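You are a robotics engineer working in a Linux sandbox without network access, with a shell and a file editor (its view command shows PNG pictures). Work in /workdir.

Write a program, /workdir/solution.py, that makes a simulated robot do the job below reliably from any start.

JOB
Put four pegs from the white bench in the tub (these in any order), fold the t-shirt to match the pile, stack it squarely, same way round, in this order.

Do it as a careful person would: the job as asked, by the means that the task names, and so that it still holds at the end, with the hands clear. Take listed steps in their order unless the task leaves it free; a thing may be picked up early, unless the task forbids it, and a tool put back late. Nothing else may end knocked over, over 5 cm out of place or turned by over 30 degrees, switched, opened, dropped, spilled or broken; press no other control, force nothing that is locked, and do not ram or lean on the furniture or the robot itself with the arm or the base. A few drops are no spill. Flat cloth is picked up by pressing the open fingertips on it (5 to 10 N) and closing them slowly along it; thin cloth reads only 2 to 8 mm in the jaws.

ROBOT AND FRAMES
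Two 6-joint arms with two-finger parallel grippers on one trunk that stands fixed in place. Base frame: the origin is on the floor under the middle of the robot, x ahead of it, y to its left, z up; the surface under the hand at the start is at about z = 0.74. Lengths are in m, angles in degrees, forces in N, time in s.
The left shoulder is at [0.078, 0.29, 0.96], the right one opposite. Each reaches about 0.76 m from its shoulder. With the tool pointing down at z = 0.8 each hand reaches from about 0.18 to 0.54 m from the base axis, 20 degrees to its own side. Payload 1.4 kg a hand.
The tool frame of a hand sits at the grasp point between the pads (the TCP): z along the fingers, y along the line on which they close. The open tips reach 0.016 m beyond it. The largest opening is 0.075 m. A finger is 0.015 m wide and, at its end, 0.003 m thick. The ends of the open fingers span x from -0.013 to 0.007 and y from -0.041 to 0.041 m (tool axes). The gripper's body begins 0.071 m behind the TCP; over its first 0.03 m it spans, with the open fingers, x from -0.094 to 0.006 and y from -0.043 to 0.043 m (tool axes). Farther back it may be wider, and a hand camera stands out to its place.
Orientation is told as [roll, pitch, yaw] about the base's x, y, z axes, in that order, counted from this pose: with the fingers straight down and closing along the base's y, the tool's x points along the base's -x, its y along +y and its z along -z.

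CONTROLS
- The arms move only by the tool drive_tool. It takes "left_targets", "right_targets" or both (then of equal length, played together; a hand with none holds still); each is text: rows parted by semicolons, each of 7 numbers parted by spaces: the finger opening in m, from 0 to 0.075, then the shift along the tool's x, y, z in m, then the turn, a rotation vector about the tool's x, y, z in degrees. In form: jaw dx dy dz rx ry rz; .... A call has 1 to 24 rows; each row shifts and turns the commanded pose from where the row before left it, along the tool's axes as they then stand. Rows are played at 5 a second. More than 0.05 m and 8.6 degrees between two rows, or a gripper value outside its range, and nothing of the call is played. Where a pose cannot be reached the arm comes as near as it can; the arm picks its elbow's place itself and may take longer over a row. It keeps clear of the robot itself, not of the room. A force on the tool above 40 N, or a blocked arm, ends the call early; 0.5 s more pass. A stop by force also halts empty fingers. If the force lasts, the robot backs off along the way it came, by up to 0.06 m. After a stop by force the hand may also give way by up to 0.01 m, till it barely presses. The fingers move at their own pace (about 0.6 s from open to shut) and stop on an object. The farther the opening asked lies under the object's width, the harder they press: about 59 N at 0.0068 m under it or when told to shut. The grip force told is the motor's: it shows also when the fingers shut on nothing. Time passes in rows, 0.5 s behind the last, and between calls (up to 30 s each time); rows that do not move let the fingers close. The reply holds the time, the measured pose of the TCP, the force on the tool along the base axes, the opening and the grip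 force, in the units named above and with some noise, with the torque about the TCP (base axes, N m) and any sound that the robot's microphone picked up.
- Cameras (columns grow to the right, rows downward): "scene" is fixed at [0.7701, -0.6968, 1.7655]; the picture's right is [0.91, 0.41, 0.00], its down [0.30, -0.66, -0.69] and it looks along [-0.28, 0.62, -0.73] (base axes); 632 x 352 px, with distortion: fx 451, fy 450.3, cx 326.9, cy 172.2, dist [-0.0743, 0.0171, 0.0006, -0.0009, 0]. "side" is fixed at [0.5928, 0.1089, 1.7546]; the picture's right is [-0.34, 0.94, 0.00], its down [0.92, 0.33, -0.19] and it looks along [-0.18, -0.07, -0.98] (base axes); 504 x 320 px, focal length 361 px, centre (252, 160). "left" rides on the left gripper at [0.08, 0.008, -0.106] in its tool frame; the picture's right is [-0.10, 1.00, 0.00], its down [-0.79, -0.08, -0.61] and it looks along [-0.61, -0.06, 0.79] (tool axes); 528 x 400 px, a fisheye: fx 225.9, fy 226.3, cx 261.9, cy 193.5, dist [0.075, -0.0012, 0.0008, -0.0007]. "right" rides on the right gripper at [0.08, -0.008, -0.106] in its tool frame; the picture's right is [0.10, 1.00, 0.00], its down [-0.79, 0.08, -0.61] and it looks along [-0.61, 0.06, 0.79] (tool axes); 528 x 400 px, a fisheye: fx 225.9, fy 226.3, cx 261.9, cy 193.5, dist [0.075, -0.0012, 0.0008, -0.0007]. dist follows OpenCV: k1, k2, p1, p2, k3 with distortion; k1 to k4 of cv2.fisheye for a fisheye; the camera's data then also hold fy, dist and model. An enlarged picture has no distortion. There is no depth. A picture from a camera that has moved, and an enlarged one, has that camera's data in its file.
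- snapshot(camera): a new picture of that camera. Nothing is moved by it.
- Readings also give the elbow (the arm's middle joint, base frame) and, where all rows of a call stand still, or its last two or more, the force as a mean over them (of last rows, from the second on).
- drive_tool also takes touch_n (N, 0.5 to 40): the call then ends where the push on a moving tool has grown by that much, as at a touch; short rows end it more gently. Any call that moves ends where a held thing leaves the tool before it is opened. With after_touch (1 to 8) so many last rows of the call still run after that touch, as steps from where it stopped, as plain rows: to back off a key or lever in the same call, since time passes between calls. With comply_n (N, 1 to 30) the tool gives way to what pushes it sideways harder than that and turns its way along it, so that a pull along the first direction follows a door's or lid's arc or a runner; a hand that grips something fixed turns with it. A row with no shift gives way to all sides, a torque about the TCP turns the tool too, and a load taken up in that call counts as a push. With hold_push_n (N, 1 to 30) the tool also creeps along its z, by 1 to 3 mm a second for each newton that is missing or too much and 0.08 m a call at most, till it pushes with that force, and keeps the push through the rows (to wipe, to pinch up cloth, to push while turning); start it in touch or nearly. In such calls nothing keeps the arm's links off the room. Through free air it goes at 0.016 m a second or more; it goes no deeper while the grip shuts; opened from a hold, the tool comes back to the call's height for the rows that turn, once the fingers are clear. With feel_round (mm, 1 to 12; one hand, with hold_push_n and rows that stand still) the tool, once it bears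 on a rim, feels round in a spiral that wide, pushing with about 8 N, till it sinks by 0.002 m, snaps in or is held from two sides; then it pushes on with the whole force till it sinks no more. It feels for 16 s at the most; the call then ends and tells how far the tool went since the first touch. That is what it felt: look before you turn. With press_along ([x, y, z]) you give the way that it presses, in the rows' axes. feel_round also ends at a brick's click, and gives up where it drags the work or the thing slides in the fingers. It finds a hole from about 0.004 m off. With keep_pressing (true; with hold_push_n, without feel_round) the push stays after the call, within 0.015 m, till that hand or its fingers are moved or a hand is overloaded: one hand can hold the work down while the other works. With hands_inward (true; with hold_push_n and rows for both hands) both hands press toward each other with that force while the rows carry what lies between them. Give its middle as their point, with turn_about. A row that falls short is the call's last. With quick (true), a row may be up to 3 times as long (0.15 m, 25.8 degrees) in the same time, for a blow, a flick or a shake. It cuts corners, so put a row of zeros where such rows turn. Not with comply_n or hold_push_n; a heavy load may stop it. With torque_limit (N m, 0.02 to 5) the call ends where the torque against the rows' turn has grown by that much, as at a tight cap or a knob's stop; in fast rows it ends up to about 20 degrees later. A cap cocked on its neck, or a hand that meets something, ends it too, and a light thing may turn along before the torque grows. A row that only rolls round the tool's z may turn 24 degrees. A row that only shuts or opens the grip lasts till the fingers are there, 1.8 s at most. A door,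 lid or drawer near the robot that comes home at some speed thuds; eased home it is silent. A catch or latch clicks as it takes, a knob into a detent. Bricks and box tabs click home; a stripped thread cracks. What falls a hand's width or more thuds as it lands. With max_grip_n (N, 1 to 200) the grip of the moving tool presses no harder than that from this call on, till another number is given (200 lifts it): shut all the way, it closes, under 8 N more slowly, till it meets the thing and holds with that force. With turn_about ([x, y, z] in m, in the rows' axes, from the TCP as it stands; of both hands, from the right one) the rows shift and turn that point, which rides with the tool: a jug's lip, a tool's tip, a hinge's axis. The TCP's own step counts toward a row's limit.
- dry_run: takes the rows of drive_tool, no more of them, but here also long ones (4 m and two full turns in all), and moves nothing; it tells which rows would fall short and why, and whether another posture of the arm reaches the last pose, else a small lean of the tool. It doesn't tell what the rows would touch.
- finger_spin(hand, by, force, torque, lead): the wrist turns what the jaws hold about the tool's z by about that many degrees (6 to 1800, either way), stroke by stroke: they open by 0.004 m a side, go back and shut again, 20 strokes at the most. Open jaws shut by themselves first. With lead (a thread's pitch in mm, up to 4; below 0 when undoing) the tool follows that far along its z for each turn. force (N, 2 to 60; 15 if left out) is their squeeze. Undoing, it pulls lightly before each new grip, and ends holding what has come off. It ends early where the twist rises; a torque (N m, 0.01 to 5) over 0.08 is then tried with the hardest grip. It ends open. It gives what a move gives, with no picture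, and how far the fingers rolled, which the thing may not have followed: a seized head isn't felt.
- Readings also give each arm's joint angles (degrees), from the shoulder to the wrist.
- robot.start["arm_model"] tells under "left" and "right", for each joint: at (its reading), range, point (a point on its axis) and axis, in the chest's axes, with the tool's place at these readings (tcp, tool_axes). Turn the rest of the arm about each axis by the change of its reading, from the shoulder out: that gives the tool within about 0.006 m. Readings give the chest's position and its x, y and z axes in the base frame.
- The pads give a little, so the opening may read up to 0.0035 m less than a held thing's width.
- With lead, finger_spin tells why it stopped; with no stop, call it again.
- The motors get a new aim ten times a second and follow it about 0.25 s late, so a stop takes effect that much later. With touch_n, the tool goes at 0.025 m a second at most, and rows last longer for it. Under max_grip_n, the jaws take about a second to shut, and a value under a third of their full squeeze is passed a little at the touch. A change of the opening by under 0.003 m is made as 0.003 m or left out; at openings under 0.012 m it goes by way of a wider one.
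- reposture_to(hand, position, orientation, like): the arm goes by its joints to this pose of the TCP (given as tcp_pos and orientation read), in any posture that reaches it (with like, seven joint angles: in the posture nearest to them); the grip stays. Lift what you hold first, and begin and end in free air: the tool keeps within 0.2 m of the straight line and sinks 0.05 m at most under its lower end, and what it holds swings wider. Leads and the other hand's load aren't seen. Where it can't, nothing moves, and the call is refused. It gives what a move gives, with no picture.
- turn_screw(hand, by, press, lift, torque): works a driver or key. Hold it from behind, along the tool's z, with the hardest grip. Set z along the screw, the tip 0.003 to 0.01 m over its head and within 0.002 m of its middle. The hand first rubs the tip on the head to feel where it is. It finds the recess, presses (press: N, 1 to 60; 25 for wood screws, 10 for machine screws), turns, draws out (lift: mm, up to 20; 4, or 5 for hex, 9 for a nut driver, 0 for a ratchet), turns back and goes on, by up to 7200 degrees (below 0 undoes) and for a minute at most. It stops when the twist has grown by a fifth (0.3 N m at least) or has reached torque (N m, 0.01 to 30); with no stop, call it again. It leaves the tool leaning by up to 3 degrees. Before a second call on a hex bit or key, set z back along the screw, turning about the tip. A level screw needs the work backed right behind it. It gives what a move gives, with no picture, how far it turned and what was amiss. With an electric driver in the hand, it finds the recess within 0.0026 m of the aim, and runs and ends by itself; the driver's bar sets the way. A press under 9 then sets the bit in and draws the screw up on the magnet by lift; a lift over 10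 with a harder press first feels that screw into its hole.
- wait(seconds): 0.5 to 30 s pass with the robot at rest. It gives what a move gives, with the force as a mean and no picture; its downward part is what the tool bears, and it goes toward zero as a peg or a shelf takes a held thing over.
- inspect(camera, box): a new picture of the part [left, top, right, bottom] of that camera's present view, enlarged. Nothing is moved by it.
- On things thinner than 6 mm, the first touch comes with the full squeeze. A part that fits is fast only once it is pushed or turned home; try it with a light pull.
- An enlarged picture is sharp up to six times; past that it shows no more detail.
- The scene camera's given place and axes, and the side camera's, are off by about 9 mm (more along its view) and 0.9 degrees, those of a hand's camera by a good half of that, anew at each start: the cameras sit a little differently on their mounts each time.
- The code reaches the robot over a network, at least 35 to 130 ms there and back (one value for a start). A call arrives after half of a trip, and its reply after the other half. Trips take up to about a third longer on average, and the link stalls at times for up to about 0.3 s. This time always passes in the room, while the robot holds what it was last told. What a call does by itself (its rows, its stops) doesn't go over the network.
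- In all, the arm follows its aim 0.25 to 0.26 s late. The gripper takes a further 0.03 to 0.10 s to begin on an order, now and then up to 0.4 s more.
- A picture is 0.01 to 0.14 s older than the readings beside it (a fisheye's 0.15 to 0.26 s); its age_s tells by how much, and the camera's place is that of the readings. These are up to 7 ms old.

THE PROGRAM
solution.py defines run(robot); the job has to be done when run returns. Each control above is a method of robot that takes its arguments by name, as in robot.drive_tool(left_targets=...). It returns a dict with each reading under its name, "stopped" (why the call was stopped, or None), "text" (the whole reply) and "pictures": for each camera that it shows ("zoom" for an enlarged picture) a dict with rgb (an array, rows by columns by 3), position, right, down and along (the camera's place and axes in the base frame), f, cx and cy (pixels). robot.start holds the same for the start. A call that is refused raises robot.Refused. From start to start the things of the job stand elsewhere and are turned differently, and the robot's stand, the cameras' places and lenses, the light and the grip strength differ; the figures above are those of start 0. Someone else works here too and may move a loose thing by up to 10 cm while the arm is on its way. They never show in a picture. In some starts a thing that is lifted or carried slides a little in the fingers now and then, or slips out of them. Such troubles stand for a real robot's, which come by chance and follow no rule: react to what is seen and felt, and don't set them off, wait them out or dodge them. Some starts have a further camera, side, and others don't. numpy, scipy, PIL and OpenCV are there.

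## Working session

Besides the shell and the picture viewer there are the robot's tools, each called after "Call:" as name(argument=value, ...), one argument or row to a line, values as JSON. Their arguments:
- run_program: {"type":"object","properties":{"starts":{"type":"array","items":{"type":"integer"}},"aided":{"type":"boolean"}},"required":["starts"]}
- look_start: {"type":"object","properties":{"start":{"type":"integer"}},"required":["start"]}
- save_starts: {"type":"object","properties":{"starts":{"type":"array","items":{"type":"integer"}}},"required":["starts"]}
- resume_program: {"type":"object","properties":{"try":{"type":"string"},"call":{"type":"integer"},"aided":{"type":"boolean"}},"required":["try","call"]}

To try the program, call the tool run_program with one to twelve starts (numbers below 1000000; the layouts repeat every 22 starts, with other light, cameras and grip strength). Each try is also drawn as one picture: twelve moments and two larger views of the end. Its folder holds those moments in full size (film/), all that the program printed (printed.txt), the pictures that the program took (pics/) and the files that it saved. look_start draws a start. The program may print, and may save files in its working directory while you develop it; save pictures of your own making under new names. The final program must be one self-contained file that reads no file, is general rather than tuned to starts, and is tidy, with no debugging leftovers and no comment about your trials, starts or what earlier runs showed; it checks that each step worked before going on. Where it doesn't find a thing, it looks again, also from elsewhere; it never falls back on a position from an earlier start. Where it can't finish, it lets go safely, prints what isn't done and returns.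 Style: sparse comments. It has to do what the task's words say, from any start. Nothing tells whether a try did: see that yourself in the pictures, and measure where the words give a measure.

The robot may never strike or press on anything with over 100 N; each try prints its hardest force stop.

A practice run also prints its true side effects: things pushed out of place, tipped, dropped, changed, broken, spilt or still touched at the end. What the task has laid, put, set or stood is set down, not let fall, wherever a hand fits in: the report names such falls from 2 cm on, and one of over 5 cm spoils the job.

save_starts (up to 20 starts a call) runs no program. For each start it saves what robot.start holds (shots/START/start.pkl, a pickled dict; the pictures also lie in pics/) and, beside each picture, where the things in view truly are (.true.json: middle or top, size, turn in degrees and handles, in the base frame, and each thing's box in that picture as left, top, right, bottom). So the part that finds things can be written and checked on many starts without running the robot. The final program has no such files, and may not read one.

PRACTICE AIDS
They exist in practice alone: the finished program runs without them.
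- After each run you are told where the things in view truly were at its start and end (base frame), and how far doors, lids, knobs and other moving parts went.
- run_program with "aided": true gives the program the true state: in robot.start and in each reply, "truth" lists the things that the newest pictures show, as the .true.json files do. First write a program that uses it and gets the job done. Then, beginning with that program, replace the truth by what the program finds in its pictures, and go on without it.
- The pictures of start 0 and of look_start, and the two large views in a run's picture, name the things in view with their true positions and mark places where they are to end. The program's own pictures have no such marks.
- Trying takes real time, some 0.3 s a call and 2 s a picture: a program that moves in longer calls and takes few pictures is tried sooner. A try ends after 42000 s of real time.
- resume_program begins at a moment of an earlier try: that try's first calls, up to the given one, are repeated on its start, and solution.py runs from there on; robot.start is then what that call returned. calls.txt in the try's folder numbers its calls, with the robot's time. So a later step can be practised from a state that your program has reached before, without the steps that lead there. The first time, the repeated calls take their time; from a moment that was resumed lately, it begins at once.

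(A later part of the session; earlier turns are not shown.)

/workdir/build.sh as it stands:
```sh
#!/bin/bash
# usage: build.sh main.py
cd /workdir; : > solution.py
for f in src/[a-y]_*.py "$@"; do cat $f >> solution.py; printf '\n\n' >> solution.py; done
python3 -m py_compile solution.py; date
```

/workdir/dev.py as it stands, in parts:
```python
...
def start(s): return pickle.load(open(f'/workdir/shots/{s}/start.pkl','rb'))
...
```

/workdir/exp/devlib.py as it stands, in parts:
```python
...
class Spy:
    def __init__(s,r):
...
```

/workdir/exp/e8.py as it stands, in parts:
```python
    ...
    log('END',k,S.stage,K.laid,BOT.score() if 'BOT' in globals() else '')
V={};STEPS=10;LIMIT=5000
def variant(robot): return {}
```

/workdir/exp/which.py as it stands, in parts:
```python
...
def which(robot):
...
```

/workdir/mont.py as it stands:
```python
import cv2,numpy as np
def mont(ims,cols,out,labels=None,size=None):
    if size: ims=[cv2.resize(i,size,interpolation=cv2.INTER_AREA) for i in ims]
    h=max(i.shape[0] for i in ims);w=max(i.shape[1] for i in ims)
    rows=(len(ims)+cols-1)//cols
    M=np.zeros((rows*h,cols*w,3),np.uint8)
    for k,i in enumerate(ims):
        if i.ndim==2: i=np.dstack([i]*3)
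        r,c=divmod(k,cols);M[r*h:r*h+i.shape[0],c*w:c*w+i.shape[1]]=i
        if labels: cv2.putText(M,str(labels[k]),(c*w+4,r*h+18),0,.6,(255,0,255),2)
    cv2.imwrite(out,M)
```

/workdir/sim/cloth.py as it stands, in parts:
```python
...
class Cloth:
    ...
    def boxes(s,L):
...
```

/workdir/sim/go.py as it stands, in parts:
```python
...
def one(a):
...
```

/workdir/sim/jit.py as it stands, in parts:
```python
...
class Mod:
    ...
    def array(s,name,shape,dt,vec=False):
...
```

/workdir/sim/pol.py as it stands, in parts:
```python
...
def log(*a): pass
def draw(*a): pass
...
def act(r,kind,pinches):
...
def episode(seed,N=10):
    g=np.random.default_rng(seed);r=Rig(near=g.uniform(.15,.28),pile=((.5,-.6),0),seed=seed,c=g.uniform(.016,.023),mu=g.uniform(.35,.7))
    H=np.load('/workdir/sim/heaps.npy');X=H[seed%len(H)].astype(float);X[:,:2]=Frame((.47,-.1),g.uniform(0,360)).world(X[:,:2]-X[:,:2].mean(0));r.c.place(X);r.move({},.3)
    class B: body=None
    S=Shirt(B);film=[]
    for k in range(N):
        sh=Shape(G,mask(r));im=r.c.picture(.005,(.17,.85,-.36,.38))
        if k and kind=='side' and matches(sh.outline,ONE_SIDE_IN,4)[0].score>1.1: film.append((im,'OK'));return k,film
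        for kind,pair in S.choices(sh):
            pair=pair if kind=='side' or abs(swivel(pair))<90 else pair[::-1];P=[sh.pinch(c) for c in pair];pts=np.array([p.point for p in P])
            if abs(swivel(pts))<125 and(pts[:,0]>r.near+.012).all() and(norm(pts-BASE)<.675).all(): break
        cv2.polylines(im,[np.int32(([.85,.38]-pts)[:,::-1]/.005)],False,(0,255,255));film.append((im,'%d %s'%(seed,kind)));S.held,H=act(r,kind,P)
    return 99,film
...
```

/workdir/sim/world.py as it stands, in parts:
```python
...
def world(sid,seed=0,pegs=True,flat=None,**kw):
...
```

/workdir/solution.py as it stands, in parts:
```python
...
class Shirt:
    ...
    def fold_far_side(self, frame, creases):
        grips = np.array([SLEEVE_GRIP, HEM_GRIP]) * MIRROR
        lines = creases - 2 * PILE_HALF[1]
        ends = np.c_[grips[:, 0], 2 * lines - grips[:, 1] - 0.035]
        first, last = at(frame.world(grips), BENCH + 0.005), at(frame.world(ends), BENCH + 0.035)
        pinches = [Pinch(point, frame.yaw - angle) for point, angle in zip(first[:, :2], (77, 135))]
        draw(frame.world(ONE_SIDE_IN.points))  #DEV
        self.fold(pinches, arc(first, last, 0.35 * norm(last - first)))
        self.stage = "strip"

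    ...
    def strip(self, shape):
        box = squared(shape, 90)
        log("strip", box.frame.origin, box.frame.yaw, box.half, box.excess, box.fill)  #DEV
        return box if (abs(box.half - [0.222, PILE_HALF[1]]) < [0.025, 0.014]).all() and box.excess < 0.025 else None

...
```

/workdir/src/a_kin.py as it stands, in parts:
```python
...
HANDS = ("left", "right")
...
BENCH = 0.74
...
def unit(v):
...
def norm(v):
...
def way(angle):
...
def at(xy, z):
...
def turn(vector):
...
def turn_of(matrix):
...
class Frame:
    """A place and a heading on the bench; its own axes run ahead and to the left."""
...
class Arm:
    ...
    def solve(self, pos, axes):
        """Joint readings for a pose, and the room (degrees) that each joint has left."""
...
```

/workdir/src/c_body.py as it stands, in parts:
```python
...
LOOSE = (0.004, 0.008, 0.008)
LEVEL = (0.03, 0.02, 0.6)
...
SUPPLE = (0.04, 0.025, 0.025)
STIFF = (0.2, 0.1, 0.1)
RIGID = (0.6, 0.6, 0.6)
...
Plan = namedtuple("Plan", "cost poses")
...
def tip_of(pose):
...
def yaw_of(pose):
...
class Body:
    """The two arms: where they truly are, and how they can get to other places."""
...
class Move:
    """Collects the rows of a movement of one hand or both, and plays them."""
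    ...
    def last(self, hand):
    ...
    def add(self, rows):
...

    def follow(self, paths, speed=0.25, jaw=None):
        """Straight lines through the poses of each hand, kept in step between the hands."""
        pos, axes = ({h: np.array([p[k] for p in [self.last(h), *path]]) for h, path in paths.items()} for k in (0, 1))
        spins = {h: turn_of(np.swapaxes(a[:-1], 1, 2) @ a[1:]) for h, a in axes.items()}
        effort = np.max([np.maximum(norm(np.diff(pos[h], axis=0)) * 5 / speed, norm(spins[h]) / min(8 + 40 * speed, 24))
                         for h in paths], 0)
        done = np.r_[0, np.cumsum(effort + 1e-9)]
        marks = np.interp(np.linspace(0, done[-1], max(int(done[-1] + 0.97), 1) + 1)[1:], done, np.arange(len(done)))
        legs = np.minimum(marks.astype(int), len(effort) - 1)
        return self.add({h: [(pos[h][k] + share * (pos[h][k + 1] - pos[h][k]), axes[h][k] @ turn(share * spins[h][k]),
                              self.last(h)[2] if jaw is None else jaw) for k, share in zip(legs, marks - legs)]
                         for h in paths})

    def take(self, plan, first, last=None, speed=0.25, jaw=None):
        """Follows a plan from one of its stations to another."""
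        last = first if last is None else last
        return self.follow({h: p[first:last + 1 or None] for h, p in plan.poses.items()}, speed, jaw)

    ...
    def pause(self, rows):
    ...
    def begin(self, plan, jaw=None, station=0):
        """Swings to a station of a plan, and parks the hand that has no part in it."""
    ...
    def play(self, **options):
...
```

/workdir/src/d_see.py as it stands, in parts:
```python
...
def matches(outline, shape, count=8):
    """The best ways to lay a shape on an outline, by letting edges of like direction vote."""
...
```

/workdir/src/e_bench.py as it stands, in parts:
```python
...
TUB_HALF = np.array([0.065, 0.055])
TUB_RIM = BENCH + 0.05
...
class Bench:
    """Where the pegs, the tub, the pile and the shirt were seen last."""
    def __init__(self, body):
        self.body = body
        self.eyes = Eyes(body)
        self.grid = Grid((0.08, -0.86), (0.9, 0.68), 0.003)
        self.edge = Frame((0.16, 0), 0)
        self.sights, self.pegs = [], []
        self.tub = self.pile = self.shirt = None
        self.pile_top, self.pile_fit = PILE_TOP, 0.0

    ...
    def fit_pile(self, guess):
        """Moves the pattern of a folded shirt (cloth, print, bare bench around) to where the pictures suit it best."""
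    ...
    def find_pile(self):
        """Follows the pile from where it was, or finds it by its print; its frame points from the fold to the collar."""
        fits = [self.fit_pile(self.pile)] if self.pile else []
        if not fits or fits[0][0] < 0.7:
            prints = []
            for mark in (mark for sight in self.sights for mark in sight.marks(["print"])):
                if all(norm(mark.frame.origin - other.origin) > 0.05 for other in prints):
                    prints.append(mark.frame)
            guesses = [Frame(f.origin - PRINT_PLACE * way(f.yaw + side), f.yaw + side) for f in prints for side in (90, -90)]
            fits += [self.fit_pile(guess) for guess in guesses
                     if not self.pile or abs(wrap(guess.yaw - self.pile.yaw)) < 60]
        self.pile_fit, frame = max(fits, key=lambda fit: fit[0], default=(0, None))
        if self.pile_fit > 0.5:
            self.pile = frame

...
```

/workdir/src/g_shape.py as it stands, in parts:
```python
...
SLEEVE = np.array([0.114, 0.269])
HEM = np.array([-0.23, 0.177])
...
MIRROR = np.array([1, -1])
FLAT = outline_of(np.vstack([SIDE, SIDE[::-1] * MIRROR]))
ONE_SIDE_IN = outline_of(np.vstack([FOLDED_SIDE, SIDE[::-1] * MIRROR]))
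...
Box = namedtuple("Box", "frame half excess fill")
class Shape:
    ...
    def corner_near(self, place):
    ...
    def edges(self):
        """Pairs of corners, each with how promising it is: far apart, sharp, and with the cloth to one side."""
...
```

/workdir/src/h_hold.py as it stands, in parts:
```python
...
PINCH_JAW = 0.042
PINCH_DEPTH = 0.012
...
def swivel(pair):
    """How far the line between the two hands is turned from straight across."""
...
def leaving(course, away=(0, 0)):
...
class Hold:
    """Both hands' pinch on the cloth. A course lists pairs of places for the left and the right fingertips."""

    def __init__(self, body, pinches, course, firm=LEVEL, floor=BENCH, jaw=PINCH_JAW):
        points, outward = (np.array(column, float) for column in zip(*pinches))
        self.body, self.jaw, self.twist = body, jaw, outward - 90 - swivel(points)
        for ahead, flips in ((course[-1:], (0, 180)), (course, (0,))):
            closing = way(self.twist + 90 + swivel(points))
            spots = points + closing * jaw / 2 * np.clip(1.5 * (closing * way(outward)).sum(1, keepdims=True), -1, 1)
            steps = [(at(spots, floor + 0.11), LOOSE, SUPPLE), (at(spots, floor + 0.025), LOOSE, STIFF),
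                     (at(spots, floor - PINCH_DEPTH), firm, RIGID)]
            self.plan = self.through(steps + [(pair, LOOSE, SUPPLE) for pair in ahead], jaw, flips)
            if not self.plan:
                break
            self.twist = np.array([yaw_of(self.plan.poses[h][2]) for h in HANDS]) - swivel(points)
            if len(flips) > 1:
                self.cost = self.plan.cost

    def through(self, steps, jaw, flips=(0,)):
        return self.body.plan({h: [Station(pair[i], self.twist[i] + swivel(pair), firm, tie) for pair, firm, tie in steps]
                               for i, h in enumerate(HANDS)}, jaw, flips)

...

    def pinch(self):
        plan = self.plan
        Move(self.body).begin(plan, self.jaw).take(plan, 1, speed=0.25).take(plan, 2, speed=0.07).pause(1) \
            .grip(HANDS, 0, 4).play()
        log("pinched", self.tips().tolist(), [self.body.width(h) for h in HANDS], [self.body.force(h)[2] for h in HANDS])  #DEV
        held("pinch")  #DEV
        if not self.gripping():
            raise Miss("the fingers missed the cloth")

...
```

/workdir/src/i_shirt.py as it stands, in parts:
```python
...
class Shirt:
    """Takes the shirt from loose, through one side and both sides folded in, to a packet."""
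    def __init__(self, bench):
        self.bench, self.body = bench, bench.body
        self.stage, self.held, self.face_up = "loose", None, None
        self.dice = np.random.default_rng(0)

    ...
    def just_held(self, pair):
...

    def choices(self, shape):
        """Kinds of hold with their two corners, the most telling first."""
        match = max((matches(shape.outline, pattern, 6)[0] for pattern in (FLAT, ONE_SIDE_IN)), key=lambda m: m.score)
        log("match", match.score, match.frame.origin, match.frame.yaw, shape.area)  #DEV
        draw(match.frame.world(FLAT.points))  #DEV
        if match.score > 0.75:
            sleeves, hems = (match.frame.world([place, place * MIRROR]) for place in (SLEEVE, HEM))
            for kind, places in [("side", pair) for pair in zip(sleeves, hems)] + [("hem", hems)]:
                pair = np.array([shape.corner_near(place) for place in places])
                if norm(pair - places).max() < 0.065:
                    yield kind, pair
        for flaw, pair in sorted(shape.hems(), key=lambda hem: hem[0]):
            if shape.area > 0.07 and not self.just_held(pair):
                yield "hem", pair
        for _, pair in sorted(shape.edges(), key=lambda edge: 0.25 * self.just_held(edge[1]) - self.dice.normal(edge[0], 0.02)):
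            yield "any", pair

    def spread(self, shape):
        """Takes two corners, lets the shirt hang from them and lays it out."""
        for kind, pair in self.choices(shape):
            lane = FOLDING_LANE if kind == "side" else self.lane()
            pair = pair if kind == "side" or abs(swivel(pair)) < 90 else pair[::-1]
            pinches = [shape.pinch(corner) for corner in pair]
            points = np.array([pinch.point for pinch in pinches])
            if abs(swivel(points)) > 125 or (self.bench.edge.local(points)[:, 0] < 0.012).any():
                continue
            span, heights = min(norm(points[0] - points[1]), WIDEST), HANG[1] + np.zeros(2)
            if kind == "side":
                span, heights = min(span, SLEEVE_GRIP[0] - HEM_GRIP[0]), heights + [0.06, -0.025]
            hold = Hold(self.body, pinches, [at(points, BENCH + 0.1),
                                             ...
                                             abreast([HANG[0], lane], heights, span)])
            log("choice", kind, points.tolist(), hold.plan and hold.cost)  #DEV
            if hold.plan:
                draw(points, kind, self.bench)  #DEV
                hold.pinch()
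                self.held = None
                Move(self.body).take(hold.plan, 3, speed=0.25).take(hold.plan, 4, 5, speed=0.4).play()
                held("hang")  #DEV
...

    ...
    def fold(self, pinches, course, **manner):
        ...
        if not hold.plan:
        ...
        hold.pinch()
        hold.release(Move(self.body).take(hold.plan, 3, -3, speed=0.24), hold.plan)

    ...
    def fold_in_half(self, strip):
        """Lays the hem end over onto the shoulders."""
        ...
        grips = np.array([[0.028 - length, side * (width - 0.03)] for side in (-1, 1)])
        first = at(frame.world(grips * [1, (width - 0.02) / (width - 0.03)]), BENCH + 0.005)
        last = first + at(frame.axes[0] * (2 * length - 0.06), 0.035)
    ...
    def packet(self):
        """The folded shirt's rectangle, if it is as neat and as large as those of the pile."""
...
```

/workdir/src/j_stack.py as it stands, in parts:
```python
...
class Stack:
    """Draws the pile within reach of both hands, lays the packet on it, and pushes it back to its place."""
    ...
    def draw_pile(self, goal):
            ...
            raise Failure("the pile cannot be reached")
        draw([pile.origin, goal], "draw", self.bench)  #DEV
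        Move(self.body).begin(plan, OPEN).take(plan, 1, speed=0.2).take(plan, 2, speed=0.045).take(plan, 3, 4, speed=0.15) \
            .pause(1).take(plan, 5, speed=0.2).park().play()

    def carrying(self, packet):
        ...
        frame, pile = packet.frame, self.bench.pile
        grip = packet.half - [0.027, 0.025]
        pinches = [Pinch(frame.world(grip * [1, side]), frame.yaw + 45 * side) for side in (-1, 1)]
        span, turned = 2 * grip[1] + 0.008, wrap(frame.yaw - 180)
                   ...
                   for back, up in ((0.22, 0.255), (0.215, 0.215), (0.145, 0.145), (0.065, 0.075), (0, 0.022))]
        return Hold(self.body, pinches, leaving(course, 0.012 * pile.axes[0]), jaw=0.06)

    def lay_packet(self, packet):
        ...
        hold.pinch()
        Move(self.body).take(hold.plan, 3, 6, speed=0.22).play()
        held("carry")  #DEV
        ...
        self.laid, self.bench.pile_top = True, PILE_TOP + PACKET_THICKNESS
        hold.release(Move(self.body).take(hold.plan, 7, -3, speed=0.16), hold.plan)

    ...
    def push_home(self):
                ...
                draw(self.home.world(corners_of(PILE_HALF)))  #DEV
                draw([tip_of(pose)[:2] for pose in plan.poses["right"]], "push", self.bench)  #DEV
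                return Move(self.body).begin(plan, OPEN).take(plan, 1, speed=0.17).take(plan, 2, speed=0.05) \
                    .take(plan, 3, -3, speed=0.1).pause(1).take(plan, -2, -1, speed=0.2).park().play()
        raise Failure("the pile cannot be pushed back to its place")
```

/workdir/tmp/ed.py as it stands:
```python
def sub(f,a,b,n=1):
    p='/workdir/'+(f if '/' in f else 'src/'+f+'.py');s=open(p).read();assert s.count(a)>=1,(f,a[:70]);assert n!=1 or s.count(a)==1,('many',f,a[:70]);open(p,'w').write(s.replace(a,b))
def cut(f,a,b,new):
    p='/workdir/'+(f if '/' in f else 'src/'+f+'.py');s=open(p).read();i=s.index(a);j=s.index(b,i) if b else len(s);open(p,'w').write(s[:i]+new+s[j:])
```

```bash
cd /workdir/tmp; cat > p1.py <<'E'
from ed import *
cut('i_shirt','    def choices(self','    def spread(self','''    def choices(self, shape):
        """Kinds of hold with their two corners, the most telling first."""
        found = [match for pattern in (FLAT, ONE_SIDE_IN) for match in matches(shape.outline, pattern, 6)]
        expected = [self.kind == "hem" and self.just_held(match.frame.world([HEM, HEM * MIRROR])) for match in found]
        match, expected = max(zip(found, expected), key=lambda pair: pair[0].score + 0.25 * pair[1])
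        log("match", match.score, expected, match.frame.origin, match.frame.yaw, shape.area)  #DEV
        draw(match.frame.world(FLAT.points))  #DEV
        if match.score + 0.25 * expected > 0.75:
            sleeves, hems = (match.frame.world([place, place * MIRROR]) for place in (SLEEVE, HEM))
            for kind, places in [("side", pair) for pair in zip(sleeves, hems)] + [("hem", hems)]:
                pair = np.array([shape.corner_near(place) for place in places])
                if (norm(pair - places) < [0.14 if expected else 0.065, 0.065]).all():
                    yield kind, pair
        for flaw, pair in sorted(shape.hems(), key=lambda hem: hem[0]):
            if shape.area > 0.07 and flaw < self.dice.uniform(0.8, 1.6) and not self.just_held(pair):
                yield "hem", pair
        for _, pair in sorted(shape.edges(), key=lambda edge: 0.25 * self.just_held(edge[1]) - self.dice.normal(edge[0], 0.03)):
            yield "any", pair

''')
sub('i_shirt','self.stage, self.held, self.face_up = "loose", None, None','self.stage, self.held, self.kind = "loose", None, None')
sub('i_shirt','                self.held = None\n','                self.held, self.kind = None, kind\n')
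sub('sim/pol.py','S.held,H=act(r,kind,P)','S.kind=kind;S.held,H=act(r,kind,P)')
sub('exp/e8.py','STEPS=10','STEPS=16')
E
python3 p1.py; cd ..; ./build.sh exp/devlib.py exp/e8.py; export OPENBLAS_NUM_THREADS=1; cd sim; time python3 go.py 11 12 pegs=False "flat=(.55,0,0,-1)"; cd ..; grep -v "seen\|stretch" tmp/w/11_0/log.txt | cut -c1-220 | tail -40; python3 show.py tmp/w/11_0 tmp/w/12_0 cols=8
```

```text
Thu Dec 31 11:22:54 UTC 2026
11 t=111/31 pegs 0 tub 0.000 0 pile 0.028 [] 0 []
12 t=107/30 pegs 0 tub 0.000 0 pile 0.024 [] 0 []
[0 0s 0] variant {}
[5 2s 1] edge [0.15 0.  ] 0.0 350
[5 2s 1] pegs []
[5 2s 1] match 1.6555 False [0.553 0.001] -0.0231 0.1686
[5 2s 1] choice side [[0.6636, 0.2403], [0.3435, 0.1532]] 3.6654
[6 7s 2] pinched [[0.6629, 0.2589, 0.7468], [0.3354, 0.1701, 0.7443]] [0.0042, 0.0042] [9.9387, 8.1038]
[6 7s 2] pinch [array([0.241, 0.116]), array([0.152, 0.438])]
[7 9s 3] hang [array([0.241, 0.116]), array([0.152, 0.438])]
[14 19s 8] one side 1.2663 [0.402 0.07 ] 87.8887 [0.096 0.092] 0.0044 False
[15 23s 9] pinched [[0.6599, 0.1671, 0.7468], [0.5673, -0.1477, 0.7439]] [0.0042, 0.0042] [12.4362, 8.4448]
[15 23s 9] pinch [array([-0.25 ,  0.128]), array([-0.162,  0.441])]
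[21 30s 12] strip [0.426 0.06 ] 89.0 [0.219 0.102] 0.008 0.9812
[22 34s 13] pinched [[0.5028, -0.1316, 0.7477], [0.3428, -0.1299, 0.7441]] [0.0084, 0.0084] [9.7707, 6.6193]
[22 34s 13] pinch [array([-0.155,  0.432]), array([0.137, 0.432])]
[28 43s 17] packet [0.428 0.197] 88.0 [0.1   0.107] 0.0072 0.9634
[34 53s 18] packet [0.428 0.197] 88.0 [0.099 0.107] 0.0075 0.9667
[35 58s 20] pinched [[0.521, 0.2825, 0.7447], [0.3428, 0.2924, 0.7471]] [0.0168, 0.0147] [6.6971, 9.4762]
[35 58s 20] pinch [array([-0.137,  0.428]), array([0.1  , 0.438])]
[36 62s 24] carry [array([-0.137,  0.428]), array([0.1  , 0.438])]
[44 70s 29] push 3 38.2148 [-0.169  0.528] 0.0796
[51 84s 30] push 3 38.2148 [-0.169  0.528] 0.0796
[58 97s 30] push 3 38.2148 [-0.169  0.528] 0.0796
[65 111s 31] END 8 packet True {'edges': [-0.014, 0.013, 0.058, 0.054], 'size': [0.275, 0.289], 'yaw': 44, 'fill': 0.71, 'neck': [0.031, -0.125], 'up': False, 'z': [0.741, 0.83]}
real	0m32.144s
user	1m1.501s
sys	0m0.614s
```

View /workdir/v/a.png

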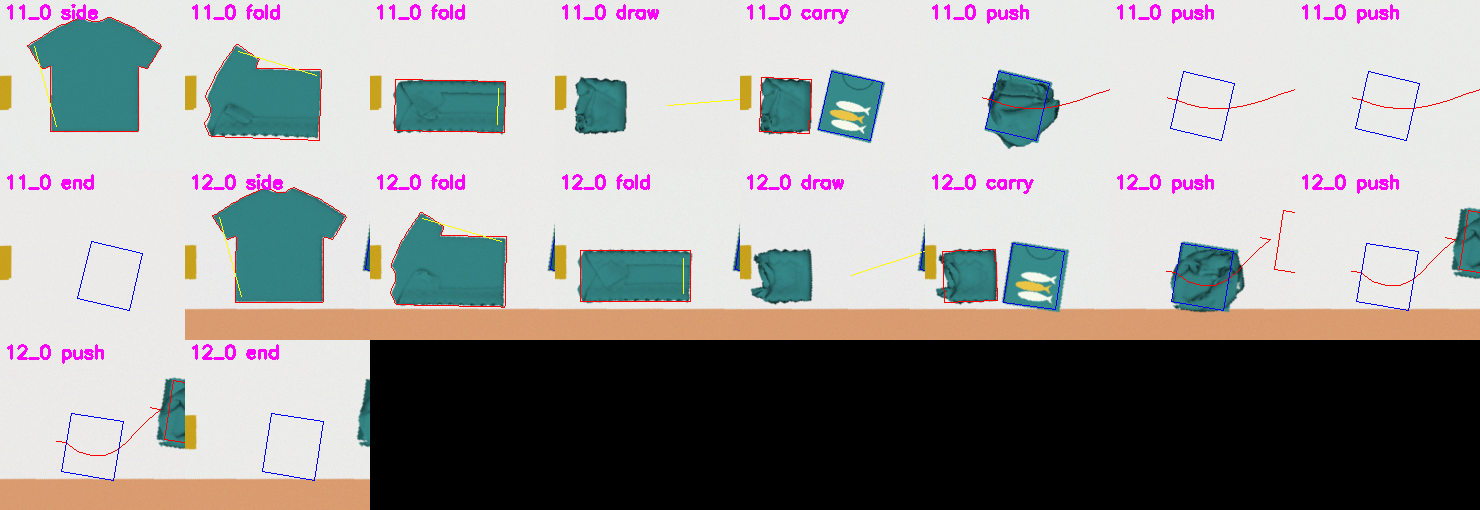

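```bash
cd /workdir/tmp; cat > p2.py <<'E'
from ed import *
cut('h_hold','    def __init__(self, body, pinches','    def through','''    def __init__(self, body, pinches, course, firm=LEVEL, floor=BENCH, jaw=PINCH_JAW):
        points, outward = (np.array(column, float) for column in zip(*pinches))
        self.body, self.jaw, self.twist, self.plan = body, jaw, outward - 90 - swivel(points), None
        for ahead, flips in ((course[-1:], (0, 180)), (course, (0,))):
            closing = way(self.twist + 90 + swivel(points))
            spots = points + closing * jaw / 2 * np.clip(1.5 * (closing * way(outward)).sum(1, keepdims=True), -1, 1)
            steps = [(at(spots, floor + 0.11), LOOSE, SUPPLE), (at(spots, floor + 0.035), LOOSE, STIFF),
                     (at(spots, floor - PINCH_DEPTH), firm, RIGID), (at(points, floor - PINCH_DEPTH), LOOSE, RIGID)]
            if not V.get("anchor", 1): steps[3] = (steps[2][0], LOOSE, RIGID)  #DEV
            plan = self.through(steps + [(pair, LOOSE, SUPPLE) for pair in ahead], jaw, flips)
            if not plan:
                return
            self.twist = np.array([yaw_of(plan.poses[h][2]) for h in HANDS]) - swivel(points)
        self.approach, self.plan = (Plan(plan.cost, {h: plan.poses[h][part] for h in HANDS}) for part in np.s_[:4, 4:])

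''')
cut('h_hold','    def pinch(self):','        log("pinched"','''    def pinch(self):
        """Presses the inner finger on the cloth, and sweeps the edge up against it with the outer one."""
        plan = self.approach
        move = Move(self.body).begin(plan, self.jaw).take(plan, 1, speed=0.25).take(plan, 2, speed=0.08).pause(1)
        move.take(plan, 3, speed=0.028, jaw=0).pause(1).play()
''')
cut('c_body','    def follow(self','    def take(self','''    def follow(self, paths, speed=0.25, jaw=None):
        """Straight lines through the poses of each hand, kept in step; the fingers go to an opening meanwhile."""
        pos, axes = ({h: np.array([p[k] for p in [self.last(h), *path]]) for h, path in paths.items()} for k in (0, 1))
        spins = {h: turn_of(np.swapaxes(a[:-1], 1, 2) @ a[1:]) for h, a in axes.items()}
        opening = {h: 0 if jaw is None else jaw - self.last(h)[2] for h in paths}
        effort = np.max([np.maximum(np.maximum(norm(np.diff(pos[h], axis=0)), abs(opening[h]) / 2) * 5 / speed,
                                    norm(spins[h]) / min(8 + 40 * speed, 24)) for h in paths], 0)
        done = np.r_[0, np.cumsum(effort + 1e-9)]
        shares = np.linspace(0, 1, max(int(done[-1] + 0.97), 1) + 1)[1:]
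        marks = np.interp(shares * done[-1], done, np.arange(len(done)))
        legs = np.minimum(marks.astype(int), len(effort) - 1)
        return self.add({h: [(pos[h][k] + part * (pos[h][k + 1] - pos[h][k]), axes[h][k] @ turn(part * spins[h][k]),
                              self.last(h)[2] + share * opening[h]) for k, part, share in zip(legs, marks - legs, shares)]
                         for h in paths})

''')
sub('i_shirt','hold.plan and hold.cost','hold.plan and hold.plan.cost')
sub('i_shirt','take(hold.plan, 3, speed=0.25).take(hold.plan, 4, 5, speed=0.4)','take(hold.plan, 0, speed=0.25).take(hold.plan, 1, 2, speed=0.4)')
sub('i_shirt','take(hold.plan, 3, -3, speed=0.24)','take(hold.plan, 0, -3, speed=0.24)')
sub('i_shirt','first = at(frame.world(grips * [1, (width - 0.02) / (width - 0.03)]), BENCH + 0.005)','first = at(frame.world(grips * [1, 1.06]), BENCH + 0.005)')
sub('j_stack','take(hold.plan, 3, 6, speed=0.22)','take(hold.plan, 0, 3, speed=0.22)')
sub('j_stack','take(hold.plan, 7, -3, speed=0.16)','take(hold.plan, 4, -3, speed=0.16)')
sub('j_stack','grip = packet.half - [0.027, 0.025]','grip = packet.half - V.get("inset", [0.035, 0.032])')
sub('j_stack','frame.yaw + 45 * side','frame.yaw + V.get("angle", 60) * side')
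sub('j_stack','jaw=0.06)','jaw=0.066)')
sub('j_stack','''"draw", self.bench)  #DEV
''','''"draw", self.bench)  #DEV
        self.bench.pile_goal = Frame(goal, pile.yaw)
''')
sub('j_stack','''"push", self.bench)  #DEV
''','''"push", self.bench)  #DEV
                self.bench.pile_goal = self.home
''')
sub('e_bench','self.tub = self.pile = self.shirt = None','self.tub = self.pile = self.pile_goal = self.shirt = None')
sub('e_bench','''        fits = [self.fit_pile(self.pile)] if self.pile else []
        if not fits or fits[0][0] < 0.7:''','''        fits = [self.fit_pile(guess) for guess in (self.pile, self.pile_goal) if guess]
        self.pile_goal = None
        if all(fit < 0.7 for fit, _ in fits):''')
sub('exp/e8.py','def variant(robot): return {}','''def variant(robot):
    if 'BOT' in globals(): return {}
    L=[0,2,6,7,8,10,11,12,14,16,17,19];s=which(robot);k=L.index(s) if s in L else 1
    return dict(anchor=k%4>0,angle=[60,90][k%2])''')
E
python3 p2.py; cd ..; ./build.sh exp/devlib.py exp/which.py exp/e8.py; export OPENBLAS_NUM_THREADS=1; cd sim; time python3 go.py 11 12 pegs=False "flat=(.55,0,0,-1)"; cd ..; grep -v "seen\|stretch" tmp/w/11_0/log.txt | cut -c1-220 | tail -12; python3 show.py tmp/w/11_0 tmp/w/12_0 cols=8
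```

```text
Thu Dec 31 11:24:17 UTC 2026
11 t=250/101 pegs 0 tub 0.000 0 pile 0.000 [] 0 []
12 t=99/35 pegs 0 tub 0.000 0 pile 0.014 [] 0 []
[138 218s 88] match 0.9326 False [0.344 0.016] 90.3444 0.1186
[138 218s 88] choice side [[0.5433, 0.1198], [0.4545, -0.1823]] 1.9241
[139 222s 89] pinched [[0.5432, 0.1196, 0.7445], [0.4549, -0.1812, 0.7434]] [0.0042, 0.0042] [9.3081, 8.8193]
[139 222s 89] pinch [array([-0.232,  0.119]), array([-0.14 ,  0.432])]
[140 225s 91] hang [array([-0.232,  0.119]), array([-0.14 ,  0.432])]
[147 234s 95] one side: no 0.6543
[147 234s 95] match 0.6923 False [0.364 0.081] 92.6171 0.1114
[147 234s 95] choice any [[0.3244, 0.2726], [0.3008, -0.127]] 15.4209
[148 239s 96] pinched [[0.3245, 0.2729, 0.7425], [0.3011, -0.1268, 0.742]] [0.0084, 0.0084] [6.8752, 6.3778]
[148 239s 96] pinch [array([-0.1  ,  0.024]), array([-0.122,  0.435])]
[149 241s 98] hang [array([-0.1  ,  0.024]), array([-0.122,  0.435])]
[157 250s 101] END 15 loose False {'edges': [-0.218, 0.718, 0.296, -0.463], 'size': [0.31, 0.464], 'yaw': 13, 'fill': 0.03, 'neck': [-0.357, 0.783], 'up': False, 'z': [0.741, 0.775]}
real	1m42.167s
user	2m15.951s
sys	0m0.691s
```

View /workdir/v/a.png

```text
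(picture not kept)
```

```bash
cd /workdir; tail -8 solution.py; ls runs | tail -3; sed -n 1,30p tmp/w/11_0/log.txt | grep -v seen | cut -c1-200; grep -n "seen" runs/013_start0/log.txt | tail -2 | cut -c1-200
```

```text
    log('END',k,S.stage,K.laid,BOT.score() if 'BOT' in globals() else '')
V={};STEPS=16;LIMIT=5000
def variant(robot):
    if 'BOT' in globals(): return {}
    L=[0,2,6,7,8,10,11,12,14,16,17,19];s=which(robot);k=L.index(s) if s in L else 1
    return dict(anchor=k%4>0,angle=[60,90][k%2])


013_start5
013_start6
013_start9
[0 0s 0] variant {}
[5 2s 1] edge [0.15 0.  ] 0.0 350
[5 2s 1] pegs []
[5 2s 1] match 1.6555 False [0.553 0.001] -0.0231 0.1686
[5 2s 1] choice side [[0.6636, 0.2403], [0.3435, 0.1532]] 4.7891
[6 7s 2] pinched [[0.6633, 0.2408, 0.7466], [0.3439, 0.1535, 0.7442]] [0.0042, 0.0042] [9.8794, 8.1343]
[6 7s 2] pinch [array([0.241, 0.116]), array([0.154, 0.436])]
[7 9s 4] hang [array([0.241, 0.116]), array([0.154, 0.436])]
[14 19s 8] one side 1.2712 [0.403 0.068] 88.4974 [0.097 0.093] 0.004 False
[15 24s 9] pinched [[0.6451, 0.1663, 0.7468], [0.5546, -0.1412, 0.744]] [0.0042, 0.0042] [12.4846, 8.5423]
[15 24s 9] pinch [array([-0.251,  0.127]), array([-0.165,  0.44 ])]
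[21 30s 12] strip [0.436 0.062] 90.0 [0.219 0.126] 0.0112 0.9256
[21 30s 12] match 0.8424 False [0.415 0.071] 89.2439 0.1055
[21 30s 12] choice hem [[0.3238, -0.1319], [0.5538, -0.1333]] 2.6043
[22 35s 14] pinched [[0.3244, -0.1317, 0.7435], [0.5538, -0.133, 0.7457]] [0.0084, 0.0042] [7.7577, 7.5629]
[22 35s 14] pinch [array([0.115, 0.436]), array([-0.16 ,  0.435])]
[23 38s 15] hang [array([0.115, 0.436]), array([-0.16 ,  0.435])]
[24 38s 16] stretch 0.23 0.2252
[25 39s 16] stretch 0.29 0.2405
[31 46s 19] match 1.0764 False [0.499 0.065] 2.2664 0.1229
[31 46s 19] choice side [[0.6295, -0.1346], [0.2998, -0.0899]] None
[31 46s 19] choice any [[0.2998, -0.0899], [0.6295, -0.1346]] 2.0818
[32 51s 20] pinched [[0.3023, -0.09, 0.7421], [0.6275, -0.1338, 0.7462]] [0.0042, 0.0084] [6.7211, 10.2198]
[32 51s 20] pinch [array([-0.152,  0.435]), array([-0.252,  0.128])]
[33 53s 22] hang [array([-0.152,  0.435]), array([-0.252,  0.128])]
[34 53s 22] stretch 0.3327 0.321
60:[139 189s 537] seen [('tub', array([0.485, 0.379]), -180), ('pile', array([ 0.45 , -0.598]), -15)]
65:[149 206s 578] seen [('tub', array([0.365, 0.319]), 167), ('pile', array([ 0.45 , -0.598]), -16)]
```

```bash
cd /workdir/tmp; cat > p3.py <<'E'
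from ed import *
sub('i_shirt','grips[:, 1] - 0.035]','grips[:, 1] - V.get("allow", 0.025)]')
sub('i_shirt','< [0.025, 0.014]).all() and box.excess < 0.025','< [0.03, 0.028]).all() and box.excess < 0.04')
sub('exp/e8.py','LIMIT=5000','LIMIT=7000')
sub('exp/e8.py',"angle=[60,90][k%2])","angle=[60,90][k%2],allow=[.03,.02,.01][k%3])")
E
python3 p3.py; cd ..; ./build.sh exp/devlib.py exp/which.py exp/e8.py; export OPENBLAS_NUM_THREADS=1; cd sim; time python3 go.py 11 12 "flat=(.55,0,0,-1)"; cd ..; cp solution.py old/dev_014.py
```

```text
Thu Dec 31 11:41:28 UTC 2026
11 t=381/124 pegs 3 tub 0.259 67 pile 0.000 ["222 row 10/16 out of reach ['left limit [ 185.   -8.   45. -123.  103. -134.]']", '261 right bench', '261 right bench'] 4 ['a movement was stopped (out of reach)', 'a peg is out of reach']
12 t=206/64 pegs 2 tub 0.128 60 pile 0.425 [] 14 ['a peg is out of reach', 'the hands cannot carry the folded shirt ']
real	2m5.534s
user	3m3.929s
sys	0m0.966s
```

```bash
cd /workdir; grep -v "seen\|stretch\|pegs\| pinch " tmp/w/11_0/log.txt | cut -c1-200 | grep -B6 -A3 "FAIL" | head -70; echo; grep -v "stretch\|pegs\| pinch " tmp/w/12_0/log.txt | cut -c1-200 | grep -B4 -m8 "FAIL" | tail -32
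```

```text
[0 0s 0] variant {}
[34 37s 5] bias [array([-0.329,  0.332,  0.172, -0.326,  0.191,  0.009]), array([ 0.119,  0.19 , -0.143,  0.242,  0.098, -0.074])]
[34 37s 5] edge [0.144 0.   ] 0.0 350
[34 37s 5] tub plan 4.2775 [0.48 0.38] -180.0 [ 0.472  0.194 -0.86 ]
[36 40s 5] tub moved? 0.0
[37 43s 5] tub gripped [0.659 0.281 0.769] 0.0027 [-0.958 -1.564 -0.435]
[44 53s 7] FAIL a peg is out of reach
[50 56s 8] peg left [0.241 0.296] 0.2286 []
[51 59s 8] gripped [0.241 0.296 0.744] 0.014 [-0.389 -0.655  0.5  ]
[53 62s 8] tub moved? 0.0
--
[87 111s 12] tub moved? 0.0
[88 113s 12] lowered [0.453 0.381 0.754] 0.014 [-0.091 -0.441  1.668]
[96 122s 13] peg left [0.35  0.269] 0.2427 [array([-0.   , -0.001])]
[97 125s 13] gripped [0.35  0.269 0.744] 0.014 [-0.898  0.54  -0.838]
[99 127s 13] tub moved? 0.0
[100 129s 13] lowered [0.476 0.381 0.754] 0.014 [-1.149 -2.209  1.79 ]
[106 134s 14] FAIL a peg is out of reach
[110 135s 15] FAIL a peg is out of reach
[114 135s 16] match 1.3205 False [0.548 0.003] 0.6146 0.1537
[114 135s 16] choice side [[0.6584, -0.2343], [0.3427, -0.1558]] None
[114 135s 16] choice hem [[0.34, 0.1505], [0.3427, -0.1558]] 16.9335
--
[144 191s 41] hang [array([0.238, 0.126]), array([0.159, 0.436])]
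[151 200s 46] one side 1.1601 [0.385 0.079] 91.1117 [0.094 0.098] 0.0038 False
[152 205s 47] pinched [[0.6221, 0.1857, 0.7435], [0.5466, -0.1216, 0.7429]] [0.0042, 0.0042] [9.2407, 7.2239]
[158 211s 50] strip [0.395 0.07 ] 90.0 [0.218 0.103] 0.0109 0.9838
[159 216s 52] pinched [[0.4676, -0.1192, 0.7431], [0.3228, -0.1193, 0.7432]] [0.0084, 0.0084] [9.0641, 7.8231]
[161 223s 56]   > out of reach ['left limit [ 185.   -8.   45. -123.  103. -134.]']
[161 223s 56] FAIL a movement was stopped (out of reach)
[168 227s 57] match 0.4007 False [0.399 0.337] 88.6155 0.0474
[168 227s 57] choice any [[0.3254, 0.3207], [0.4847, 0.1298]] 1.8685
[169 231s 59] pinched [[0.3255, 0.3207, 0.7416], [0.4847, 0.1297, 0.7445]] [0.0084, 0.0126] [8.0045, 8.5434]

[36 40s 5] tub moved? 0.0
[37 43s 5] tub gripped [0.697 0.35  0.769] 0.0027 [-0.958 -1.564 -0.435]
[44 52s 6] seen [['tub', array([0.557, 0.346]), 177], ['pile', array([ 0.552, -0.458]), -7]] 0.7447
[44 52s 7] FAIL a peg is out of reach
--
[62 73s 9] peg left [0.458 0.267] 4.3159 [array([-0.002,  0.001])]
[63 76s 9] gripped [0.456 0.268 0.744] 0.014 [ 1.388 -0.742 -0.344]
[65 80s 9] lowered [0.39  0.37  0.746] 0.014 [ 0.689 -0.15  -0.797]
[71 85s 10] seen [['tub', array([0.557, 0.347]), 177], ['pile', array([ 0.552, -0.458]), -7]] 0.7437
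[71 85s 10] FAIL a peg is out of reach
[75 86s 11] seen [['tub', array([0.558, 0.346]), 176], ['pile', array([ 0.552, -0.458]), -7]] 0.7438
[75 86s 12] FAIL a peg is out of reach
--
[82 93s 12] gripped [0.389 0.371 0.744] 0.014 [-0.261 -1.205 -2.578]
[84 95s 13] tub moved? 0.0
[85 97s 13] lowered [0.535 0.348 0.754] 0.014 [0.198 1.626 0.443]
[91 103s 13] seen [['tub', array([0.558, 0.346]), 176], ['pile', array([ 0.552, -0.458]), -7]] 0.7441
[91 103s 14] FAIL a peg is out of reach
[95 103s 14] seen [['tub', array([0.557, 0.347]), 177], ['pile', array([ 0.552, -0.458]), -7]] 0.7442
[95 103s 15] FAIL a peg is out of reach
--
[150 192s 57] seen [['tub', array([0.558, 0.346]), 176], ['pile', array([ 0.552, -0.458]), -7]] 0.7444
[150 192s 57] packet [0.409 0.216] 87.0 [0.118 0.113] 0.0096 0.934
[156 202s 58] seen [['tub', array([0.558, 0.347]), 177], ['pile', array([ 0.423, -0.054]), -8]] 0.8449
[156 202s 58] packet [0.409 0.216] 88.0 [0.117 0.112] 0.0111 0.9369
[156 202s 58] FAIL the hands cannot carry the folded shirt to the pile
[160 202s 59] seen [['tub', array([0.557, 0.346]), 176], ['pile', array([ 0.423, -0.054]), -8]] 0.8437
[160 202s 59] packet [0.408 0.216] 87.0 [0.118 0.113] 0.01 0.9333
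[160 202s 59] FAIL the hands cannot carry the folded shirt to the pile
[164 203s 59] seen [['tub', array([0.557, 0.347]), 177], ['pile', array([ 0.423, -0.054]), -8]] 0.8437
[164 203s 59] packet [0.408 0.216] 87.0 [0.118 0.113] 0.0103 0.935
[164 203s 59] FAIL the hands cannot carry the folded shirt to the pile
```

```bash
cd /workdir; cat dev.py | head -30; cat sim/world.py | head -60; cat tmp/x4.py | head -30
```

```text
import glob,pickle,json,sys,os
for _f in sorted(glob.glob('/workdir/src/[a-y]_*.py')): exec(compile(open(_f).read(),_f,'exec'))
from mont import mont
np.set_printoptions(precision=4,suppress=True,linewidth=170)
def start(s): return pickle.load(open(f'/workdir/shots/{s}/start.pkl','rb'))
def truth(s):
    T={}
    for f in glob.glob(f'/workdir/shots/{s}/pics/*.true.json'):
        for t in json.load(open(f))['things']:
            t.pop('box',None); T[json.dumps(t)]=t
    return list(T.values())
def load(png,name=None):
    d=json.load(open(png[:-4]+'.json'));d['rgb']=cv2.imread(png)[...,::-1]
    return View(d,name or png.split('_')[-1][:-4])
def ortho(v,x0=-.1,x1=1.1,y0=-1,y1=.7,res=.004,z=.74):
    X,Y=np.meshgrid(np.arange(x1,x0,-res),np.arange(y1,y0,-res),indexing='ij')
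    p=v.project(np.dstack([X,Y,X*0+z])).astype(np.float32)
    return cv2.remap(v.rgb,p[...,0],p[...,1],cv2.INTER_LINEAR)[...,::-1].copy()
# stand-in worlds for the 22 layouts
from bot import *
def truth(s):
    T={}
    for f in glob.glob(f'/workdir/shots/{s}/pics/*.true.json'):
        for t in json.load(open(f))['things']: t.pop('box',None);T[json.dumps(t)]=t
    return list(T.values())
NEAR={0:.27,1:.23,2:.2,4:.25,5:.14,6:.26,7:.16,8:.25,9:.22,10:.27,11:.14,12:.29,13:.12,14:.2,15:.27,16:.22,17:.26,18:.14,19:.21,20:.2,21:.16,3:.2}
PILE={16:(.416,-.532),11:(.468,-.615),14:(.479,-.642),17:(.461,-.575),18:(.396,-.473),12:(.55,-.46),0:(.6,-.6)}
def world(sid,seed=0,pegs=True,flat=None,**kw):
    T=truth(sid);rng=np.random.default_rng(seed+sid);L=sid%22
    b=Bot(sid,near=NEAR[L],pile=(PILE.get(L,(.48,-.56)),rng.uniform(-18,18)),seed=seed,left=.65 if L in(21,6,1,12,16) else .47,**kw)
    b.tub=[Frame(t['top'],t['yaw']) for t in T if t['name']=='peg tub'][0]
    if pegs: b.pegs=[Frame(t['centre'],t['yaw']) for t in T if t['name']=='peg']
    else: b.tub=Frame((.48,.39),0)
    b.setboxes();c=[t['centre'] for t in T if t['name']=='teal t-shirt'][0]
    H=np.load('/workdir/sim/heaps.npy');X=H[rng.integers(len(H))].astype(float);X[:,:2]=Frame(c,rng.uniform(0,360)).world(X[:,:2]-X[:,:2].mean(0));b.c.place(X);b.awake=.2
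    if flat: b.c.flat(flat[:2],*flat[2:])
    return b
def heap(seed):
    r=Rig(near=.1,pile=((.5,-2),0),seed=seed);g=r.rng;r.c.flat((.55,0),g.uniform(0,360),g.choice([-1,1]));h='left';r.depth=2
    for k in range(12):
        p=r.c.X[g.integers(r.c.N),:2].astype(float);G=lambda p,z,j:{h:(at(p,z),DOWNWARD,j)}
        r.move(G(p,.9,.04),.3);r.move({},.5);r.move(G(p,.752,.04),.3);r.move({},.4);r.move(G(p,.755,0),.7);r.move(G((.55,0),1.35,0),1.2);r.move({},.8)
        r.move({h:(at((.55,0),.84),facing(g.uniform(-170,170)),0)},1.2);r.move({},.3);r.move({h:(*r.cmd[h][:2],.04)},.3);r.move(G((.55,0),1.1,.04),.8)
        if k and np.ptp(r.c.X[:,:2],axis=0).max()<.25+.01*k: break
    return r.c.X[:,:3].copy()
if __name__=='__main__':
    from multiprocessing import Pool
    H=Pool(2).map(heap,range(24));np.save('/workdir/sim/heaps.npy',H);print([(np.ptp(X,axis=0)*100).round().astype(int).tolist() for X in H])
exec(open('/workdir/tmp/c2.py').read())
class R: start=start(0)
b=Body(R);B=Bench(b);K=Stack(B)
b.room.boxes['tub']=Frame((.48,.38),0),TUB_HALF,BENCH,TUB_RIM
def desc(h,k=2):
    if not h.plan: return 'none'
    return '%.1f '%h.cost+' '.join('%s yaw %.0f lean %.0f tilt %.0f'%(n[0],yaw_of(p[k]),np.degrees(np.arccos(-p[k][1][2,2])),np.degrees(np.arcsin(p[k][1][2,1]))) for n,p in h.plan.poses.items())
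for x in(.42,.45):
  for y in(.02,.05,.08):
    for ang,g in((90,(.04,.04)),(135,(.025,.025)),(180,(.035,.025))):
        frame=Frame((x,y),90);length,width=.222,.104
        grips=np.array([[g[0]-length,side*(width-g[1])] for side in(-1,1)]);first=at(frame.world(grips*[1,(width-.025)/(width-g[1])]),BENCH+.005);last=first+at(frame.axes[0]*(2*length-.08),.035)
        t=time.time();h=Hold(b,[Pinch(frame.world(p),90+ang*np.sign(p[1])) for p in grips],arc(first,last,[.12,.12]),SQUARE)
        print(x,y,ang,desc(h),'| end',desc(h,-1),'%.2f'%(time.time()-t))
    for yaw in(-20,20):
        pk=Box(Frame((x,y+.11),90),np.array([.116,.104]),0,1);B.pile=Frame((.5,-.55),yaw);B.pile=Frame(K.berth(pk),yaw);t=time.time();h=K.carrying(pk);print('   carry',B.pile.origin,desc(h),'| end',desc(h,-1),'%.2f'%(time.time()-t))
```

```bash
cd /workdir; cat > tmp/x5.py <<'E'
exec(open('/workdir/dev.py').read())
import time
V={}
class R: start=start(11)
b=Body(R);B=Bench(b);K=Stack(B);S=Shirt(B)
def draw(*a): pass
b.room.boxes['tub']=Frame((.48,.38),0),TUB_HALF,BENCH,TUB_RIM
def fold(pinches,course,**m):
    t=time.time();h=Hold(b,pinches,leaving(course,0.015*unit((course[-1]-course[0])[:,:2])),**m)
    print('cost',h.plan and h.plan.cost,time.time()-t)
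    if h.plan:
        for l,r in zip(*[h.approach.poses[n]+h.plan.poses[n] for n in HANDS]): print(tip_of(l).round(2),b.arm['left'].solve(*l)[0].round(),l[1][:,2].round(2),b.arm['right'].solve(*r)[0].round(),r[1][:,2].round(2))
S.fold=fold
S.fold_in_half(Box(Frame((.395,.07),90),np.array([.218,.103]),0,1))
print(b.arm['left'].range)
E
python3 tmp/x5.py
```

```text
cost 2.352913374526637 0.045961618423461914
[ 0.49 -0.12  0.85] [ 37.  65.  38.  49.  54. -50.] [-0.04 -0.69 -0.72] [ 48.  21. 108.  56.  97. -49.] [ 0.03 -0.15 -0.99]
[ 0.49 -0.12  0.78] [ 37.  73.  38.  44.  54. -51.] [-0.08 -0.68 -0.73] [ 48.  30. 115.  40.  97. -49.] [ 0.03 -0.15 -0.99]
[ 0.49 -0.12  0.73] [ 37.  77.  40.  38.  54. -52.] [-0.08 -0.67 -0.73] [ 48.  38. 117.  31.  97. -49.] [ 0.03 -0.15 -0.99]
[ 0.47 -0.12  0.73] [ 38.  70.  56.  29.  54. -50.] [-0.09 -0.67 -0.73] [ 45.  40. 111.  33.  97. -52.] [ 0.04 -0.15 -0.99]
[ 0.47 -0.09  0.81] [ 39.  65.  43.  53.  64. -53.] [-0.05 -0.53 -0.85] [ 48.  26. 110.  42.  97. -51.] [ 0.1  -0.07 -0.99]
[ 0.47 -0.03  0.86] [ 35.  54.  51.  62.  70. -58.] [-0.01 -0.41 -0.91] [ 55.  27.  97.  51.  97. -46.] [ 0.16  0.01 -0.99]
[0.47 0.07 0.88] [ 28.  41.  66.  63.  74. -66.] [ 0.02 -0.32 -0.95] [ 61.  36.  76.  56.  95. -41.] [ 0.18  0.14 -0.97]
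[0.47 0.16 0.88] [ 19.  34.  80.  59.  77. -75.] [ 0.04 -0.24 -0.97] [ 65.  52.  52.  58.  94. -38.] [ 0.2   0.26 -0.94]
[0.47 0.23 0.84] [ 11.  33.  90.  52.  80. -83.] [ 0.05 -0.18 -0.98] [ 68.  63.  40.  50.  94. -37.] [ 0.23  0.38 -0.89]
[0.47 0.26 0.78] [  9.  37.  98.  40.  82. -85.] [ 0.06 -0.14 -0.99] [ 69.  70.  42.  39.  93. -36.] [ 0.23  0.44 -0.87]
[0.47 0.27 0.83] [  7.  31.  95.  48.  84. -87.] [ 0.08 -0.12 -0.99] [ 69.  65.  41.  40.  93. -37.] [ 0.24  0.51 -0.83]
[0.47 0.27 0.9 ] [  8.  26.  87.  61.  84. -86.] [ 0.1  -0.11 -0.99] [ 69.  58.  40.  43.  92. -37.] [ 0.25  0.56 -0.79]
[[-148.  173.]
 [ -88.  118.]
 [   2.  175.]
 [ -88.   88.]
 [   2.  178.]
 [-118.  118.]]
```

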